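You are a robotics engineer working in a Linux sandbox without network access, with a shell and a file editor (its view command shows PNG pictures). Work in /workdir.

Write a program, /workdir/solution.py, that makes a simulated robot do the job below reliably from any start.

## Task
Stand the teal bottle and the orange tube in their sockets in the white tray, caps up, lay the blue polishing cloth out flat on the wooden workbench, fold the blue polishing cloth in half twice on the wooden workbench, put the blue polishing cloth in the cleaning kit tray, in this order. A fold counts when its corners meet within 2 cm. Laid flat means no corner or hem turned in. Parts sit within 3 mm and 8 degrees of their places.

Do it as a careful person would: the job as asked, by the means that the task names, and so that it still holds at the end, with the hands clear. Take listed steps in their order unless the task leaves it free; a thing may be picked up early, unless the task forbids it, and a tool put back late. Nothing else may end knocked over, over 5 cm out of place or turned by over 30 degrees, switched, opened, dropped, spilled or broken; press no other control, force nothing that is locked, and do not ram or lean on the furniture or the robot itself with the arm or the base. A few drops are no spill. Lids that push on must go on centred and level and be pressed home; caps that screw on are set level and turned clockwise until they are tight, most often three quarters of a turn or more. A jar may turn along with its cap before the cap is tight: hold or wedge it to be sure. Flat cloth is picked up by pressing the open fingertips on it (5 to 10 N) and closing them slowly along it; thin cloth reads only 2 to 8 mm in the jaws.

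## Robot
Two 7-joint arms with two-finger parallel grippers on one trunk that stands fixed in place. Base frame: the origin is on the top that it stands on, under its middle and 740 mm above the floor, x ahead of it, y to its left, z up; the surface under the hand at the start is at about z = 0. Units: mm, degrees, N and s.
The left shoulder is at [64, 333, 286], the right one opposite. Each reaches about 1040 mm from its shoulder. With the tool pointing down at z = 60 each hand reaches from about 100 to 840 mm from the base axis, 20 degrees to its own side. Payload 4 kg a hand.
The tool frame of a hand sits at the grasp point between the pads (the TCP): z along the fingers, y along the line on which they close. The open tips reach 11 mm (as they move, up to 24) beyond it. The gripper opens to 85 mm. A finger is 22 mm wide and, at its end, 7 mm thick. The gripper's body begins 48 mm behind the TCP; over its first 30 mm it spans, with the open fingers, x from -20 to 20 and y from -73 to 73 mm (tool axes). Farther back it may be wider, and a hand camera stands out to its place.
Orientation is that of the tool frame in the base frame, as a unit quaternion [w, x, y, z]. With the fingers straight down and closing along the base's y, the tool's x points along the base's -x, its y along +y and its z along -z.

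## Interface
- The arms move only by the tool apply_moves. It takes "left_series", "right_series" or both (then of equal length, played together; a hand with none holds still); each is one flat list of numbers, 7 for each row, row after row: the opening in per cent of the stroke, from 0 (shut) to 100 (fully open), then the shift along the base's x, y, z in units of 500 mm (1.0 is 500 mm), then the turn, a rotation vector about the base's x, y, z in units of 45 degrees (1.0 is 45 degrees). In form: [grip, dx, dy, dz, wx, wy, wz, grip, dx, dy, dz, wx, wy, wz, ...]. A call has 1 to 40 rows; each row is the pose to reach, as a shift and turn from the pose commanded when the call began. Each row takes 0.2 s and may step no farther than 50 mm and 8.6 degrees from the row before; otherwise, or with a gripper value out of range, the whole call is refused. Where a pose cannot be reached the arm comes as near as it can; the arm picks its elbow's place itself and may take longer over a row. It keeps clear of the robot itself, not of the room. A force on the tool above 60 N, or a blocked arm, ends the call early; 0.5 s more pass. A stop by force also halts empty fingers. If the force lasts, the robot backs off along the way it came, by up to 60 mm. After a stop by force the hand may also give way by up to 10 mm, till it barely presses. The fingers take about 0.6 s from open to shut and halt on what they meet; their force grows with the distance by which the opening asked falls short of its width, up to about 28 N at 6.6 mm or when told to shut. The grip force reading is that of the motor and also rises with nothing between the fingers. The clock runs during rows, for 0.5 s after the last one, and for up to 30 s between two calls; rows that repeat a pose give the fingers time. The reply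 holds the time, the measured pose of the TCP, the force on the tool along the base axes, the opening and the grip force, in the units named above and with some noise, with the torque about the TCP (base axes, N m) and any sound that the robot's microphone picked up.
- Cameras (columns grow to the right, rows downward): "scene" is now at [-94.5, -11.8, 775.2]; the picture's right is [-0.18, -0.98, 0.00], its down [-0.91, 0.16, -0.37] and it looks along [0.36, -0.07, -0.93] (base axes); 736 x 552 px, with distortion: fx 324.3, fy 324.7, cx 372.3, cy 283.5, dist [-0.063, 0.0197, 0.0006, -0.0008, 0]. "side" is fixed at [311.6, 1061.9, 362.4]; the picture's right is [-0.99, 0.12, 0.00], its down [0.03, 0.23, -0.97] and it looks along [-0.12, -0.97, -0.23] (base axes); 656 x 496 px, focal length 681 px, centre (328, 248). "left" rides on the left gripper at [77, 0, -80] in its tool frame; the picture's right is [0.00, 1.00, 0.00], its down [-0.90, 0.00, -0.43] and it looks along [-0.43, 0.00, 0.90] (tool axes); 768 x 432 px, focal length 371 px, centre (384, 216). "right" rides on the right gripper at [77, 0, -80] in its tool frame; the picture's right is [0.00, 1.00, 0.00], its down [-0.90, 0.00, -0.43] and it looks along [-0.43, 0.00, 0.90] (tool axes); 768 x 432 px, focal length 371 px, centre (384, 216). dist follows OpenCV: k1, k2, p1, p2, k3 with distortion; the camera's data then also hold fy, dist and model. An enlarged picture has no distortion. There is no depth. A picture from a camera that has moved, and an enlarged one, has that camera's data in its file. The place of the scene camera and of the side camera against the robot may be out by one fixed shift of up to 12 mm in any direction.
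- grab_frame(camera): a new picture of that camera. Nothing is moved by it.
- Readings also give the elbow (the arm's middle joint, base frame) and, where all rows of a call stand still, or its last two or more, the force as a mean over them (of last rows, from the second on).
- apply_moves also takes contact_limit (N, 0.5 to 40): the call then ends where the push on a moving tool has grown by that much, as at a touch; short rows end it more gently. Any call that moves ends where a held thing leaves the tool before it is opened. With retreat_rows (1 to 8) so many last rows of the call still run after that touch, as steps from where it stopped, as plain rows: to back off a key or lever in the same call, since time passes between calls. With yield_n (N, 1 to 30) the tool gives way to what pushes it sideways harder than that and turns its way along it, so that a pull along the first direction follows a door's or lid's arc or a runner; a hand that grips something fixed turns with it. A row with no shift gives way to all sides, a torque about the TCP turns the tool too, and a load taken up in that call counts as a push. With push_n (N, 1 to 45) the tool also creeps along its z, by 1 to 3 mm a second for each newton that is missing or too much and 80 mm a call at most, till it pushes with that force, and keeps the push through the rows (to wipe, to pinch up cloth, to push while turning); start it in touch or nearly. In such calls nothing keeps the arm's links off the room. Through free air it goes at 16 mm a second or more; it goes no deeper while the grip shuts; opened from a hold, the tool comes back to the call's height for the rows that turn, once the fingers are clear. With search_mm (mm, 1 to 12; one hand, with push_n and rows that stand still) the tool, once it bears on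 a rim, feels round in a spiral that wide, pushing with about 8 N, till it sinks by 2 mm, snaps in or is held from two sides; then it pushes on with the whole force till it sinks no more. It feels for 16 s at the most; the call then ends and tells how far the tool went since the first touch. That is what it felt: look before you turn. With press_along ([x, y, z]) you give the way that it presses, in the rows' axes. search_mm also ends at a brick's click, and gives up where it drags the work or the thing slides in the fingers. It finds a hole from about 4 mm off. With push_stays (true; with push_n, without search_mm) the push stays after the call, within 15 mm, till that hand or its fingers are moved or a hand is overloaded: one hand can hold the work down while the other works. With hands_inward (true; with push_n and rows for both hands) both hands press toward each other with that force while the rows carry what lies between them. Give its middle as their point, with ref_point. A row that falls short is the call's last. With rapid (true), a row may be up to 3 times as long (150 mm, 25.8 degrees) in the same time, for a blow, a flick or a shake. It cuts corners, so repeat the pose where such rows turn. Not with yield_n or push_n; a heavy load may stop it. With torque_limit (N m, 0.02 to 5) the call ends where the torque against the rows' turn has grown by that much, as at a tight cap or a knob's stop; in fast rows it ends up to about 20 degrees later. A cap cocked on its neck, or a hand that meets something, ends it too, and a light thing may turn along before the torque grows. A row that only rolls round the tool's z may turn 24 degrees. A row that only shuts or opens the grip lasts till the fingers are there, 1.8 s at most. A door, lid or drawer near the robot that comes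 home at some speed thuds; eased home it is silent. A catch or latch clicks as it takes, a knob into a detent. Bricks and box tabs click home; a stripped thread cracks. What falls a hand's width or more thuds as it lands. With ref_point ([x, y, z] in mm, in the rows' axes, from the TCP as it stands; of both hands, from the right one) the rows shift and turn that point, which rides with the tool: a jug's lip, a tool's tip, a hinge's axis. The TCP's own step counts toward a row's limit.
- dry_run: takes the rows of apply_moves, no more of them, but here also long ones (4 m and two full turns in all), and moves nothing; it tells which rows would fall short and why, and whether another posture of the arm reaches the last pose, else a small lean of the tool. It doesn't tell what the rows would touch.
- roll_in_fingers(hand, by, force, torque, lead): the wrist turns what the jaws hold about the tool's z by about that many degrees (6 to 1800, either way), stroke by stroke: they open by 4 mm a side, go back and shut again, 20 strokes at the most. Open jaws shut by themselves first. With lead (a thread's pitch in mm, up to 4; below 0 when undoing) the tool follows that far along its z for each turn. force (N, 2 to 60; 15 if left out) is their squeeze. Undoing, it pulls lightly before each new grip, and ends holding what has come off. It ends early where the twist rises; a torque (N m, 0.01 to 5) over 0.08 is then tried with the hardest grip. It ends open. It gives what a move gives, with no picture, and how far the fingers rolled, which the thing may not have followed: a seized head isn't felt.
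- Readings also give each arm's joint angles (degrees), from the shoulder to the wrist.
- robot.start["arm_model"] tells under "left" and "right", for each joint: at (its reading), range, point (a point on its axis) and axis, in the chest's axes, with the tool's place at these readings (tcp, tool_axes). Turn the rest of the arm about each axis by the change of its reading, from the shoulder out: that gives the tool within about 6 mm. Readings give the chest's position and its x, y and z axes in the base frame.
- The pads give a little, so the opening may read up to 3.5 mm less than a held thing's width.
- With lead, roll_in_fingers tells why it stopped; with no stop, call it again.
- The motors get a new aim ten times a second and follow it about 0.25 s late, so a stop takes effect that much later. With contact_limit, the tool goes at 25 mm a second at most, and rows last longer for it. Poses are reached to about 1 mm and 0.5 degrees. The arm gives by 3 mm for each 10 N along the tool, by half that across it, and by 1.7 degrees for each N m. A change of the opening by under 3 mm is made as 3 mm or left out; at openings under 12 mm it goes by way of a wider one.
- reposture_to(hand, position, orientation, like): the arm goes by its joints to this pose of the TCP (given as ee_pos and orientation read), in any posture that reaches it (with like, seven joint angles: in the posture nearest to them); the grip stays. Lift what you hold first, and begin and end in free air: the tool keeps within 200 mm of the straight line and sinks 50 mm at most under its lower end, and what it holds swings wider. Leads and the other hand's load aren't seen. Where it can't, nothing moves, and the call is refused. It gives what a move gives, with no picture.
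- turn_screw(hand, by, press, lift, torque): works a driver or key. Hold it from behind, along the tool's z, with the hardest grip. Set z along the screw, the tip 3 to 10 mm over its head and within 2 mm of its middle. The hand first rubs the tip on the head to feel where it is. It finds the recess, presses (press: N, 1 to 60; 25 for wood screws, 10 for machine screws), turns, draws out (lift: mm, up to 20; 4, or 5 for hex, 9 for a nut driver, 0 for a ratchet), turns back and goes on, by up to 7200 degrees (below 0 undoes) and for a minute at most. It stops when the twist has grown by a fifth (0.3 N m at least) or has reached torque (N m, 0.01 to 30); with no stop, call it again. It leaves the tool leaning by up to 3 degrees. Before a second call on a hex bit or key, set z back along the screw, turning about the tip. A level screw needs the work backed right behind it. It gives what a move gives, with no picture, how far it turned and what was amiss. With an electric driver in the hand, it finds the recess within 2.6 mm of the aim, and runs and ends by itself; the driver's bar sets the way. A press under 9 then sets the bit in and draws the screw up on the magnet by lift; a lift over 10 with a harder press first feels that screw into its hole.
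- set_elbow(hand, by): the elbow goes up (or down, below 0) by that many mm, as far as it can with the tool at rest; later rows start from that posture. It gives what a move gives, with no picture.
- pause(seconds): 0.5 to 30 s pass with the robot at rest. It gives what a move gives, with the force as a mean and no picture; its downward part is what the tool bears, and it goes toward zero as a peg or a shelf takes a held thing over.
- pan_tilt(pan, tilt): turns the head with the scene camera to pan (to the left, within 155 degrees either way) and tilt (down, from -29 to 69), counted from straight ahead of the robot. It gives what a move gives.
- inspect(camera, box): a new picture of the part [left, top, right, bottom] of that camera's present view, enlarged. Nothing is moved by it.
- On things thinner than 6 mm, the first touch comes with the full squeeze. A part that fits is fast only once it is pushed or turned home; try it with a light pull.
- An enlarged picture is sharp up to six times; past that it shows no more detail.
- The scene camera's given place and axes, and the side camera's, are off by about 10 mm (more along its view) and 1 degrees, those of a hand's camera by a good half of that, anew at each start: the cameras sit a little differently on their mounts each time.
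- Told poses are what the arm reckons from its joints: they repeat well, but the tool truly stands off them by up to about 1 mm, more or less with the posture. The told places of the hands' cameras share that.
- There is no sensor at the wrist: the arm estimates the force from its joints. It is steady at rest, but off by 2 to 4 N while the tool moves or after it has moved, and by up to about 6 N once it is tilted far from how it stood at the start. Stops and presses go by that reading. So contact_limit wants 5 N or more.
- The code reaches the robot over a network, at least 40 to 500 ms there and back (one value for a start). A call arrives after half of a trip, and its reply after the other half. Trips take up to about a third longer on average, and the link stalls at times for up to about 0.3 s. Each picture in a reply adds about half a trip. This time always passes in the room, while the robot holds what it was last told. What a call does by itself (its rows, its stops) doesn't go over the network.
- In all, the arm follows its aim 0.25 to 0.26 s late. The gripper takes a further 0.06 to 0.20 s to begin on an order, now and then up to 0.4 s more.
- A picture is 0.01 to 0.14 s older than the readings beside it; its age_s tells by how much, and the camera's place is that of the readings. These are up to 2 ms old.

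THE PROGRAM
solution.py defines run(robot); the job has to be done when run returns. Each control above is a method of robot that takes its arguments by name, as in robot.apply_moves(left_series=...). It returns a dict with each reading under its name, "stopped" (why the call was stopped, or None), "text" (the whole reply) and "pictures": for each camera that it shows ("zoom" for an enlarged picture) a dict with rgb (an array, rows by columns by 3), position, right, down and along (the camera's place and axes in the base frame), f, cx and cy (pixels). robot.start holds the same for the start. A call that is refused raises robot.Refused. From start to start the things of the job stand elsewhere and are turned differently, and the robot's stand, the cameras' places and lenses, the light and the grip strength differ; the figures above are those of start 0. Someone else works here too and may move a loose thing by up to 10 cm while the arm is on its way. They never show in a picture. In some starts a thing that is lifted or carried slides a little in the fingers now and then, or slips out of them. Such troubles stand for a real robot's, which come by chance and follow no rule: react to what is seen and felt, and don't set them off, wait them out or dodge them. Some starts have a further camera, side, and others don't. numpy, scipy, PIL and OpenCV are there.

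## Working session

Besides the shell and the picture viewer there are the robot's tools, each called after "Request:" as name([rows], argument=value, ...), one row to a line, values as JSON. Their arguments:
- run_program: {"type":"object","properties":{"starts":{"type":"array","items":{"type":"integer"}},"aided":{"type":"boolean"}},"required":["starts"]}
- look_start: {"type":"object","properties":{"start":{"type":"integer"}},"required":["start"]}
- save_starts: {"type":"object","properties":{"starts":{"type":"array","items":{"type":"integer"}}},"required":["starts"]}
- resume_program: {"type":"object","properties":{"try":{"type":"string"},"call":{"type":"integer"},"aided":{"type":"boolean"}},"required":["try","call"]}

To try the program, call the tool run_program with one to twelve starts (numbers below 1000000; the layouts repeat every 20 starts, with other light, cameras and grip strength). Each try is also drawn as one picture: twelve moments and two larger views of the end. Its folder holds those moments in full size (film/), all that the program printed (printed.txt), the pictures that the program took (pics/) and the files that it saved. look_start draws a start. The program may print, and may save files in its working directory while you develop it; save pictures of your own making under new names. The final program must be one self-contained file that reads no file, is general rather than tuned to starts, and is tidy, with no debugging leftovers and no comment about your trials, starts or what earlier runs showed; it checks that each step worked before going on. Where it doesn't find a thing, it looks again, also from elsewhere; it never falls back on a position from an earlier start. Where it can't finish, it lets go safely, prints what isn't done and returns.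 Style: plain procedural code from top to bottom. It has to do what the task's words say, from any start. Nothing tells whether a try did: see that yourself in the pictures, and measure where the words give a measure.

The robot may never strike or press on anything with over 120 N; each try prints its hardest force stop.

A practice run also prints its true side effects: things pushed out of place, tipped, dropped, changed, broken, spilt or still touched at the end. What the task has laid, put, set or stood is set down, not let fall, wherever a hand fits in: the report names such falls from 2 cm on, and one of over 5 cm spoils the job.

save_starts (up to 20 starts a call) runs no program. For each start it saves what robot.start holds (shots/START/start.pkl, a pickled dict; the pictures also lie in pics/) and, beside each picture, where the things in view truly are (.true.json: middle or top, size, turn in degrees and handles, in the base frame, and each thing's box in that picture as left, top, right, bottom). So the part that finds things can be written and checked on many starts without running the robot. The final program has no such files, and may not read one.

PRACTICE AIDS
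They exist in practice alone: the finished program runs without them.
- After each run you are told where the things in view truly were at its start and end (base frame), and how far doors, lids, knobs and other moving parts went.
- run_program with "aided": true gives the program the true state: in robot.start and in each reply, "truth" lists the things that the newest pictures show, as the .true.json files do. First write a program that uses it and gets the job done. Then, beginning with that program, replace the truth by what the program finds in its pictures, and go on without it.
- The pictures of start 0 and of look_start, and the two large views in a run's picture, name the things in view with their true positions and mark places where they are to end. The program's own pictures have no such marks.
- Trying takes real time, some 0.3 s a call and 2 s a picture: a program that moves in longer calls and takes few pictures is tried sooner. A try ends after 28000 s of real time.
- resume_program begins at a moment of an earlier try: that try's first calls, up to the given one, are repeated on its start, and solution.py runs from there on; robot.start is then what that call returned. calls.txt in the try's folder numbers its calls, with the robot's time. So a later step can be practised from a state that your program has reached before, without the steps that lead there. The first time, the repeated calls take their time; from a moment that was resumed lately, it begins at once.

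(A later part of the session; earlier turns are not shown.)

```bash
cd /workdir && ls && wc -l src/* t/r4.py && cat t/plan.py mk.sh
```

```text
kin.py
last.sh
mk.sh
mont.py
pics
runs
shots
solution.py
src
src_036
src_038
src_old
start0
t
v
  416 src/a_base.py
  237 src/b_sight.py
  220 src/c_parts.py
  342 src/d_cloth.py
   78 src/dbg.py
   42 src/e_job.py
   37 t/r4.py
 1372 total
import sys,pickle
# plan.py testfile 'dict literal start->variant' : builds solution.py with a start table
plan=eval(sys.argv[2]); tab={}
for k in plan:
    s=pickle.load(open(f'/workdir/shots/{k}/start.pkl','rb')); tab[k]=[*s['left_ee_pos'],*s['right_ee_pos']]
src=open(sys.argv[1]).read()+f"\nPLAN = {plan!r}\nTABLE = {tab!r}\n"
open('/tmp/plan_test.py','w').write(src)
import subprocess; subprocess.run(['/workdir/mk.sh','/tmp/plan_test.py']); print(list(plan))
#!/bin/bash
cd /workdir; cat src/[a-z]_*.py src/dbg.py "$1" > solution.py; python3 -c "import ast;ast.parse(open('solution.py').read())"
```

```bash
cd /workdir && cat t/r4.py && cat src/dbg.py && cat src/e_job.py
```

```text
V = dict(twist={'left': -28, 'right': 6}, slant=30, dwell=3, tilt=-25, side=22, short=4, depth=40, rounds=3, skip=('opened', 'laid', 'half held'), cap=290,
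         w1=44, i1=14, hands=('right',), centre=50, D=41, roll=3, back=115, z=6, rt=0)
B = ('right', 'left')


def spread2d():
    C = state['true']; return np.linalg.norm((C[:, None] - C[None])[..., :2], axis=-1).max()


def run(robot):
    begin(robot)
    mode = PLAN[which()]
    print('V', mode)
    try:
        lower_elbows()
        if mode == 'parts':
            survey_tray()
            for colour in ('orange', 'teal'):
                stand_part(colour)
                print('stood', colour, state['now']['time'])
            return
        V.update(mode)
        quick_survey()
        place = np.array([380.0, work_middle()])
        for name, action in (('flat', spread), ('half', fold_once), ('quarters', fold_again)):
            outline = overview(place) if name == 'flat' else outline
            place = action(outline)
            outline = overview(place)
            shape_of(outline)
            dbg_report(name, False)
        if spread2d() > 75: return
        put_away(outline)
        print(lies_in_tray())
        dbg_report('in tray')
    except (Trouble, Cap) as e:
        print('TROUBLE', e)


_print = print
_log = open('log.txt', 'w')
def print(*a):
    _print(*a, file=_log, flush=True)
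    if a and not str(a[0]).startswith(' '): _print(*a)
np.set_printoptions(legacy='1.25', suppress=True)


def trace(reply, hands, goals={}):
    for h, g in goals.items():
        e = np.linalg.norm(pose(h)[0] - g[0]); a = np.linalg.norm(turn_between(pose(h)[1], g[1]))
        if (e > 12 or a > 4) and not reply['stopped']: print('  SHORT', h, round(e), round(a), np.round(joints(h)), reply['text'].splitlines()[-1][:200])
    print('  t%.0f' % reply['time'], *['%s p%s g%.1f F%s el%d' % (h[0], np.round(reply[h+'_ee_pos']).astype(int), reply[h+'_finger_gap'], np.round(reply[h+'_contact_force']).astype(int), reply[h+'_elbow'][2]) for h in hands], reply['stopped'] or '', *[k for k in reply if 'leant' in k or 'sound' in k or 'heard' in k or 'short' in k])


def I(v): return ' '.join('%d' % x for x in np.round(np.ravel(v)))


def dbg_report(name, fresh=True):
    if 'true' not in state or (name in V.get('skip', ())): return
    if fresh and name not in ('in tray', 'smoothed'): look()
    C = state['true']; D = C[:, None] - C[None]
    if name == 'flat': print(name, I(C), 'sides', I([np.linalg.norm(C[i] - C[i - 1]) for i in range(4)]), 'open', state['open'], 'top', state['top'])
    elif name.startswith('half'): print(name, 'L', I(C[3] - C[0]), 'R', I(C[2] - C[1]), 'at', I(C[0, :2]), I(C[1, :2]))
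    else: print(name, 'x', I(C[:, 0] - C[1, 0]), 'y', I(C[:, 1] - C[1, 1]), 'z', I(C[:, 2]), '= %d / %d' % (np.linalg.norm(D[..., :2], axis=-1).max(), np.linalg.norm(D, axis=-1).max()), 't%d' % state['now']['time'])


def dbg_pinched():
    if 'true' not in state: return
    look(); C = state['true']; l, r = tip_of('left'), tip_of('right')
    d = lambda c, t: abs(c[0] - t[0])
    print('pinched far-near L %d (%d %d) R %d (%d %d)' % (d(C[3], l) - d(C[0], l), d(C[3], l), d(C[0], l), d(C[2], r) - d(C[1], r), d(C[2], r), d(C[1], r)))


def dbg_hang():
    if 'true' not in state: return
    call('grab_frame', camera='scene')
    dbg_report('  hang')


def zoom(view, point, half):
    u, v = project(view, point); k = view['f'] * half / np.linalg.norm(view['position'] - point)
    try: call('inspect', camera='right', box=[int(u - k * 16 / 9), int(v - k), int(u + k * 16 / 9), int(v + k)])
    except Trouble as e: print('  ', e)


def quick_survey():
    k = which()
    if k not in MOUNTS: return survey_tray()
    off = np.array({3: (0, 50), 17: (-50, -50)}.get(k % 20, (0, 0)), float)
    state.update(mount=np.array(MOUNTS[k]), tray=dict(middle=off + [340, -385], axis=np.array([0, 1.]), length=272, width=212),
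                 sockets={'teal': np.r_[off + [300, -487], 28.5], 'orange': np.r_[off + [390, -487], 28.5]})


def which():
    s = state['robot'].start
    return min(TABLE, key=lambda k: np.abs(np.array(TABLE[k]) - [*s['left_ee_pos'], *s['right_ee_pos']]).sum())


_call = call
class Cap(BaseException): pass
def call(name, **arguments):
    if state['now']['time'] > V.get('cap', 300): raise Cap()
    reply = _call(name, **arguments)
    if name == 'grab_frame':
        for c in reply.get('truth', []):
            if c['name'] == 'blue polishing cloth':
                state.update(true=np.array(c['own_corners'], float), open=c['lies_open'], top=c['top_z'])
                print('  TRUTH', np.round(c['own_corners']).astype(int).tolist(), 'open', c['lies_open'], 'top', c['top_z'])
            elif 'mist' in c['name'] or 'swab' in c['name']:
                print('  PART', c['name'][:6], c.get('centre'), c.get('yaw'), c.get('tilt'))
    return reply



MOUNTS = {24: [1.97, 0.83, -3.08, -0.16, 0.5, 0.15], 27: [6.72, -5.15, -7.76, 0.26, -0.08, 0.03], 45: [2.09, -0.61, 6.9, -0.18, -0.21, -0.7], 46: [-5.09, 1.76, -4.69, 0.17, -0.11, -0.04], 49: [3.19, 0.68, 6.75, -0.17, -0.09, -0.53], 50: [1.09, -3.19, -12.72, 0.27, 0.03, 0.1], 53: [3.48, -2.99, -3.76, -0.05, -0.15, 0.06], 57: [-0.04, -0.75, 1.53, -0.15, -0.12, -0.17], 59: [2.5, -3.61, -5.62, -0.02, -0.41, 0.0], 77: [0.73, -5.41, 15.64, 0.12, -0.15, -0.28], 41: [0.4, -1.38, -7.75, -0.19, -0.15, 0.2], 42: [2.79, -2.3, -11.25, -0.13, -0.03, 0.7], 43: [-4.79, -8.41, 1.67, 0.25, -0.38, -0.04], 48: [-1.47, -2.03, 9.03, 0.1, -0.08, -0.04], 51: [0.84, 3.8, 8.59, -0.56, -0.01, 0.15], 52: [-3.14, 3.97, 5.11, -0.44, -0.55, -0.31], 54: [0.15, -1.94, -7.7, 0.4, 0.15, -0.63], 55: [3.97, -5.61, -11.12, 0.0, 0.03, -0.65], 56: [-2.62, -2.49,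 22.51, -0.39, -0.16, -0.09], 58: [-0.76, -2.87, -2.93, 0.2, -0.36, 0.41]}
# ----------------------------------------------------------------- the job

def lies_in_tray():
    """Whether the cloth lies, still folded, within the tray's large compartment."""
    outline = see_cloth(view_from(at(compartment(), 0), -90, -25, 300), 8)
    if outline is None:
        return False
    reach = np.abs(in_tray_axes(outline - compartment())).max()
    print('reach %d' % reach) #DBG
    return reach < 102 and shape_of(outline) == "quarters"


def do_cloth():
    """Takes the cloth on from shape to shape; from the start again where a step has not given its shape."""
    shapes = ["crumpled", "flat", "half", "quarters"]
    actions = [spread, fold_once, fold_again, put_away]
    place, stage = np.array([380.0, work_middle()]), 0
    for _ in range(V['rounds']):
        outline = overview(place)
        if clear_of_tray(outline) < 10:
            break
        seen = shapes.index(shape_of(outline))
        if stage or _: dbg_report(shapes[stage + 1] if stage < 3 else 'again', False) #DBG
        stage = seen if seen <= stage + 1 else 0
        try:
            place = actions[stage](outline)
        except Trouble as trouble:
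            print(f"Working on the cloth ({shapes[stage]}): {trouble}")
            withdraw()
            place = rectangle(outline)[0]
        if stage == 3 and lies_in_tray():
            return
    raise Trouble("the cloth is not lying folded in the tray")


def begin(robot):
    start = robot.start
    state.update(robot=robot, now=start, model=start["arm_model"], chest=np.array(start["chest position"], float),
                 opening=dict.fromkeys(HANDS, STROKE), mount=np.zeros(6), wall=715.0, parts={})
    as_view(start["pictures"]["right"])
```

```bash
cd /workdir && cat src/a_base.py
```

```text
import numpy as np
import cv2
from scipy.optimize import least_squares
from scipy.spatial.transform import Rotation

UP = np.array([0.0, 0.0, 1.0])
AHEAD = np.array([1.0, 0.0])
LEFT = np.array([0.0, 1.0])
DOWN = np.diag([-1.0, 1.0, -1.0])
HANDS = ("left", "right")
SIDE = {"left": 1.0, "right": -1.0}
STROKE = 85.0
CEILING = 555.0          # joint centres stay this low, under the wall shelf
WALL_MARGIN = 75.0       # and this far from the wall behind the bench
CLEAR = 175.0            # a hand this high passes over everything on the bench
WRIST_EASE = 97.5        # bent further, the wrist makes the elbow give way
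SLACK = 1.5              # of an arm's margins, so much may be used up in need
FLOOR = 4.0              # height of the tray's floor
CLOTH = 290.0            # side of the square cloth

UPRIGHT = np.array([-105.0, 15.0, -68.0, 125.0, 16.0, 55.0, 133.0])
READY = np.array([-89.0, 65.0, -121.0, 127.0, 52.0, 97.0, 133.0])
CAMERA = np.array([77.0, 0.0, -80.0])
WRIST = 310.0            # from the TCP back to the wrist's middle
PLAIN = 2.2              # a ring's edges stand out from the rest of the picture by this much

WOOD = np.array([0.667, 0.529, 0.392], np.float32)
COLOURS = {              # hue range, saturation range and least value, once the bench is made WOOD
    "teal": ((150, 198), (0.25, 1), 0.12),
    "orange": ((5, 32), (0.63, 1), 0.3),
    "blue": ((199, 250), (0.12, 1), 0.08),
    "white": ((0, 360), (0, 0.24), 0.42),
    "wood": ((15, 50), (0.27, 0.62), 0.3),
    "bright": ((0, 360), (0.27, 1), 0.08),
}

state = {}


class Trouble(Exception):
    """A step that cannot be carried on."""


class Slip(Trouble):
    """What the fingers held has left them."""


# ---------------------------------------------------------------- geometry

def unit(v):
    v = np.asarray(v, float)
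    return v / max(np.linalg.norm(v), 1e-9)


def turn(vector):
    return Rotation.from_rotvec(np.asarray(vector, float), degrees=True).as_matrix()


def turn_between(r0, r1):
    return Rotation.from_matrix(r1 @ r0.T).as_rotvec(degrees=True)


def heading(v):
    return np.degrees(np.arctan2(v[1], v[0]))


def toward(angle):
    return np.array([np.cos(np.radians(angle)), np.sin(np.radians(angle))])


def wrap(angle, period=360.0):
    return (angle + period / 2) % period - period / 2


def at(xy, z):
    return np.array([xy[0], xy[1], z], float)


def attitude(yaw, lean=0.0):
    """Fingers down with the camera looking toward yaw; lean swings the tips that way."""
    return turn([0, 0, yaw]) @ turn([0, -lean, 0]) @ DOWN


def tip_reach(gap):
    """How far the fingertips stand beyond the TCP at this opening."""
    return np.sqrt(57.0 ** 2 - (gap / 2 - 6.0) ** 2) - 32.8


# -------------------------------------------------------------------- arms

def call(name, **arguments):
    try:
        reply = getattr(state["robot"], name)(**arguments)
    except state["robot"].Refused as refusal:
        raise Trouble(f"the robot refused a move: {refusal}")
    if "left_ee_pos" in reply:
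        state["now"] = reply
    return reply


def pose(hand):
    w, x, y, z = state["now"][hand + "_orientation"]
    return np.array(state["now"][hand + "_ee_pos"], float), Rotation.from_quat([x, y, z, w]).as_matrix()


def joints(hand):
    return np.array(state["now"][hand + "_joint angles"], float)


def gap(hand):
    return state["now"][hand + "_finger_gap"]


def force(hand):
    return np.array(state["now"][hand + "_contact_force"], float)


def forward(hand, q):
    """Tool place, tool axes, joint points and joint axes for these joint angles."""
    model = state["model"][hand]
    r, t = np.eye(3), state["chest"].copy()
    points, axes = [], []
    for p, a, change in zip(np.array(model["point"]), np.array(model["axis"]), np.asarray(q) - model["at"]):
        points.append(r @ p + t)
        axes.append(r @ a)
        step = cv2.Rodrigues(a * np.radians(change))[0]
        t = t + r @ (p - step @ p)
        r = r @ step
    return r @ model["tcp"] + t, r @ np.array(model["tool_axes"]).T, np.array(points), np.array(axes)


def jacobian_of(hand, q):
    p, r, points, axes = forward(hand, q)
    return p, r, np.vstack([np.cross(axes, p - points).T / 1000, axes.T])


def follow(hand, q, goal, relief=0.8):
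    """The posture in which the arm reaches a nearby pose: with the least motion, and easing a sharply bent wrist."""
    for _ in range(2):
        p, r, jacobian = jacobian_of(hand, q)
        error = np.r_[(goal[0] - p) / 1000, cv2.Rodrigues(goal[1] @ r.T)[0].ravel()]
        inverse = jacobian.T @ np.linalg.inv(jacobian @ jacobian.T + 1e-5 * np.eye(6))
        ease = relief * (np.clip(q[5], -WRIST_EASE, WRIST_EASE) - q[5])
        q = q + np.degrees(inverse @ error) + (np.eye(7) - inverse @ jacobian)[:, 5] * ease
    return q


def elbow_height(hand, q):
    return forward(hand, q)[2][3, 2]


def swung(hand, q, rise):
    """The posture after the elbow has gone up by that much with the tool at rest."""
    goal, height = forward(hand, q)[:2], elbow_height(hand, q) + rise
    for _ in range(12):
        free = np.linalg.svd(jacobian_of(hand, q)[2])[2][-1]
        missing, slope = height - elbow_height(hand, q), elbow_height(hand, q + free) - elbow_height(hand, q)
        if abs(missing) < 3 or abs(slope) < 0.2:
            break
        q = follow(hand, q + free * np.clip(missing / slope, -12, 12), goal, 0.0)
    return q


def room(hand, q, level=CEILING):
    """A posture's margin, in about degrees, to joint stops, shelf, wall and bench; less if the elbow rose from level."""
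    limits = np.array(state["model"][hand]["range"])
    points = forward(hand, q)[2]
    ceiling = CEILING - 0.3 * max(0.0, points[3, 2] - level)
    margins = [(q - limits[:, 0]).min() - 3, (limits[:, 1] - q).min() - 3, (points[3, 2] - 180) / 4, -15 - q[2]]
    for x, _, z in points[[3, 5]]:
        margins += [(ceiling - z) / 4, (state["wall"] - WALL_MARGIN - x) / 4]
    return min(margins)


def rooms_along(hand, q, poses, least):
    """The arm's margin at each of these poses, as far as it stays above the least."""
    level, rooms = elbow_height(hand, q), []
    for goal in poses:
        q = follow(hand, q, goal)
        rooms.append(room(hand, q, level))
        if rooms[-1] < least:
            return rooms[:-1]
    return rooms


def best_elbow(hand, q, poses):
    """The elbow shift after which the arm gets farthest along these poses, and how many of them it then reaches."""
    best = (0, 0)
    for slack in (0.0, SLACK):
        least = min(-slack, room(hand, q) - 0.5)
        for rise in (0, -50, 50, -100, 100, -150, 150):
            posture = swung(hand, q, rise)
            count = len(rooms_along(hand, posture, poses, least)) if room(hand, posture) >= least else 0
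            if count == len(poses):
                return rise, count
            if count > best[1]:
                best = (rise, count)
        if best[1]:
            break
    return best


def best_posture(hand, route):
    """The posture for a route's first pose that leaves the arm the most room along the rest, or None."""
    q = READY
    for goal in steps({hand: forward(hand, q)[:2]}, {hand: route[:1]}, 300.0)[hand]:
        q = follow(hand, q, goal, 0.0)
    poses = steps({hand: route[0]}, {hand: route}, 220.0)[hand]
    best = (-SLACK, None)
    for way in (1, -1):
        posture, free = q, way * np.linalg.svd(jacobian_of(hand, q)[2])[2][-1]
        for _ in range(16):
            ahead = np.linalg.svd(jacobian_of(hand, posture)[2])[2][-1]
            free = ahead * np.sign(ahead @ free)
            posture = wrap(follow(hand, posture + 8 * free, route[0], 0.0))
            if room(hand, posture) > best[0] and np.linalg.norm(forward(hand, posture)[0] - route[0][0]) < 2:
                rooms = rooms_along(hand, posture, poses, best[0])
                if len(rooms) == len(poses):
                    best = (min(room(hand, posture), *rooms), posture)
    return best[1]


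def steps(starts, routes, speed):
    """Cuts the legs (place, axes, opening) of each hand's route into rows of equal count."""
    rows = {hand: [] for hand in routes}
    last = dict(starts)
    for leg in range(len(next(iter(routes.values())))):
        count = 1
        for hand, route in routes.items():
            (p0, r0), (p1, r1) = last[hand][:2], route[leg][:2]
            count = max(count, np.linalg.norm(p1 - p0) / (speed * 0.2), np.linalg.norm(turn_between(r0, r1)) / 8.0)
        count = int(np.ceil(count))
        for hand, route in routes.items():
            (p0, r0), (p1, r1, opening) = last[hand][:2], route[leg]
            spin = turn_between(r0, r1)
            for share in np.arange(1, count + 1) / count:
                rows[hand].append((p0 + share * (p1 - p0), turn(share * spin) @ r0, opening))
            last[hand] = route[leg]
    return rows


def play(rows, **options):
    """Sends rows of (place, axes, opening in mm) for one or both hands. True if a touch ended them."""
    base = {hand: pose(hand) for hand in rows}
    first = steps(base, {hand: rows[hand][:1] for hand in rows}, 240.0)
    rows = {hand: first[hand] + rows[hand][1:] for hand in rows}
    while any(rows.values()):
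        count = 40
        for hand in rows:
            turns = [np.linalg.norm(turn_between(base[hand][1], row[1])) for row in rows[hand]]
            count = min(count, next((i for i, angle in enumerate(turns) if angle > 120), len(turns)))
        series = {}
        for hand in rows:
            flat = []
            for p, r, opening in rows[hand][:count]:
                flat += [np.clip(100 * opening / STROKE, 0, 100), *((p - base[hand][0]) / 500),
                         *(turn_between(base[hand][1], r) / 45)]
            series[hand + "_series"] = [float(v) for v in flat]
            base[hand], state["opening"][hand] = (p, r), opening
        stopped = call("apply_moves", **series, **options)["stopped"]
        trace(state["now"], list(rows), base) #DBG
        if stopped:
            if "left the tool" in stopped:
                raise Slip(stopped)
            if not {"contact_limit", "search_mm"} & set(options):
                raise Trouble(stopped)
            return True
        rows = {hand: rows[hand][count:] for hand in rows}
    return False


def leg(hand, p, r=None, opening=None):
    return (np.asarray(p, float), pose(hand)[1] if r is None else r,
            state["opening"][hand] if opening is None else opening)


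def travel(routes, speed=220.0, **options):
    """Takes one or both hands along their legs, moving an elbow where it would be in the way."""
    rows = steps({hand: pose(hand) for hand in routes}, routes, speed)
    while any(rows.values()):
        count = min(len(poses) for poses in rows.values())
        for hand in rows:
            rise, reached = best_elbow(hand, joints(hand), rows[hand])
            if rise:
                print('  elbow', hand, rise, reached, len(rows[hand])) #DBG
                call("set_elbow", hand=hand, by=float(rise))
                least = min(-SLACK, room(hand, joints(hand)) - 0.5)
                reached = len(rooms_along(hand, joints(hand), rows[hand][:reached], least))
            count = min(count, reached)
        if count == 0:
            raise Trouble("an arm has no way to its next pose")
        if play({hand: rows[hand][:count] for hand in rows}, **options):
            return True
        if any(np.linalg.norm(pose(hand)[0] - rows[hand][count - 1][0]) > 25 for hand in rows):
            raise Trouble("an arm fell short of its pose")
        rows = {hand: rows[hand][count:] for hand in rows}
    return False


def move(hand, p, r=None, opening=None, speed=220.0, **options):
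    return travel({hand: [leg(hand, p, r, opening)]}, speed, **options)


def raised(step):
    """The leg at a height that clears everything on the bench."""
    return (at(step[0], max(step[0][2], CLEAR)), *step[1:])


def swing(goals, then={}):
    """Takes hands over the bench to their goals: straight if the arm has room, also for the legs then, else by its joints."""
    routes = {}
    for hand in sorted(goals, reverse=True):
        here, goal = leg(hand, *pose(hand)), goals[hand]
        far = np.linalg.norm((goal[0] - here[0])[:2]) > 180
        route = [raised(here), raised(goal), goal] if far else [goal]
        poses = steps({hand: here}, {hand: route + then.get(hand, [])}, 220.0)[hand]
        if len(rooms_along(hand, joints(hand), poses, 1.0)) < len(poses):
            posture = best_posture(hand, [raised(goal), goal] + then.get(hand, []))
            if posture is None:
                raise Trouble("an arm has no posture for its next pose")
            if here[0][2] < CLEAR - 20:
                travel({hand: [raised(here)]})
            reposture(hand, posture)
            route = [goal]
        routes[hand] = route
    count = max(len(route) for route in routes.values())
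    travel({hand: (route + route[-1:] * count)[:count] for hand, route in routes.items()})


def set_fingers(hands, opening):
    play({hand: [(*pose(hand), opening)] for hand in hands})


def reposture(hand, q):
    p, r, _, _ = forward(hand, q)
    x, y, z, w = Rotation.from_matrix(r).as_quat()
    reply = call("reposture_to", hand=hand, position=p.tolist(), orientation=[w, x, y, z], like=[float(v) for v in q])
    print('  reposture', I(q), 'got', I(joints(hand))) #DBG
    trace(reply, [hand]) #DBG
    if reply["stopped"]:
        raise (Slip if "left the tool" in reply["stopped"] else Trouble)(reply["stopped"])


def lower_elbows():
    """Draws both hands out from under the shelf and swings the elbows out and down."""
    starts = {hand: pose(hand) for hand in HANDS}

    def wrist_roll(hand, route):
        q = joints(hand)
        for row in steps(starts, {hand: route}, 200.0)[hand]:
            q = follow(hand, q, row)
        return abs(q[6])

    routes = {}
    for hand in HANDS:
        options = [[(np.array([230.0, SIDE[hand] * 520, 200.0]), attitude(SIDE[hand] * yaw), STROKE)]
                   for yaw in (0, 40, 80)]
        routes[hand] = min(options, key=lambda route: wrist_roll(hand, route))
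    play(steps(starts, routes, 200.0))
    for hand in HANDS:
        for posture, rise in ((UPRIGHT, 100.0), (READY, -200.0)):
            try:
                reposture(hand, posture)
            except Trouble:
                print('refused', hand, rise) #DBG
                call("set_elbow", hand=hand, by=rise)
                reposture(hand, posture)


def tipped(r, way, angle):
    """The attitude with the wrist tipped toward that way."""
    return turn(np.cross(UP, at(way, 0)) * angle) @ r


def tip_leg(hand, tip, r, opening=None):
    """A leg given by the place of the fingertips."""
    opening = state["opening"][hand] if opening is None else opening
    return leg(hand, np.asarray(tip, float) - r[:, 2] * tip_reach(opening), r, opening)


def tip_of(hand):
    p, r = pose(hand)
    return p + r[:, 2] * tip_reach(gap(hand))


def holding(hand):
    return state["opening"][hand] == 0 and gap(hand) > 1.0


def upright(hand):
    """The hand's attitude with the fingers straight down."""
    return attitude(heading(pose(hand)[1][:, 1]) - 90)


def withdraw():
    """Lowers what the hands still hold, lets go of it and takes them up from the bench."""
    for hand in HANDS:
        try:
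            if holding(hand) and tip_of(hand)[2] > 45:
                travel({hand: [tip_leg(hand, at(tip_of(hand), 30), upright(hand))]}, 100.0, contact_limit=8)
        except Trouble as trouble:
            print(f"The {hand} hand could not go down: {trouble}")
    for hand in HANDS:
        try:
            set_fingers([hand], min(STROKE, gap(hand) + 25))
        except Trouble as trouble:
            print(f"The {hand} hand could not open: {trouble}")
    for hand in HANDS:
        try:
            p = pose(hand)[0]
            if p[2] < 170:
                travel({hand: [leg(hand, at(p, max(p[2], 110))), leg(hand, at(p, 190), upright(hand))]}, 150.0)
        except Trouble as trouble:
            print(f"The {hand} hand could not rise: {trouble}")
```

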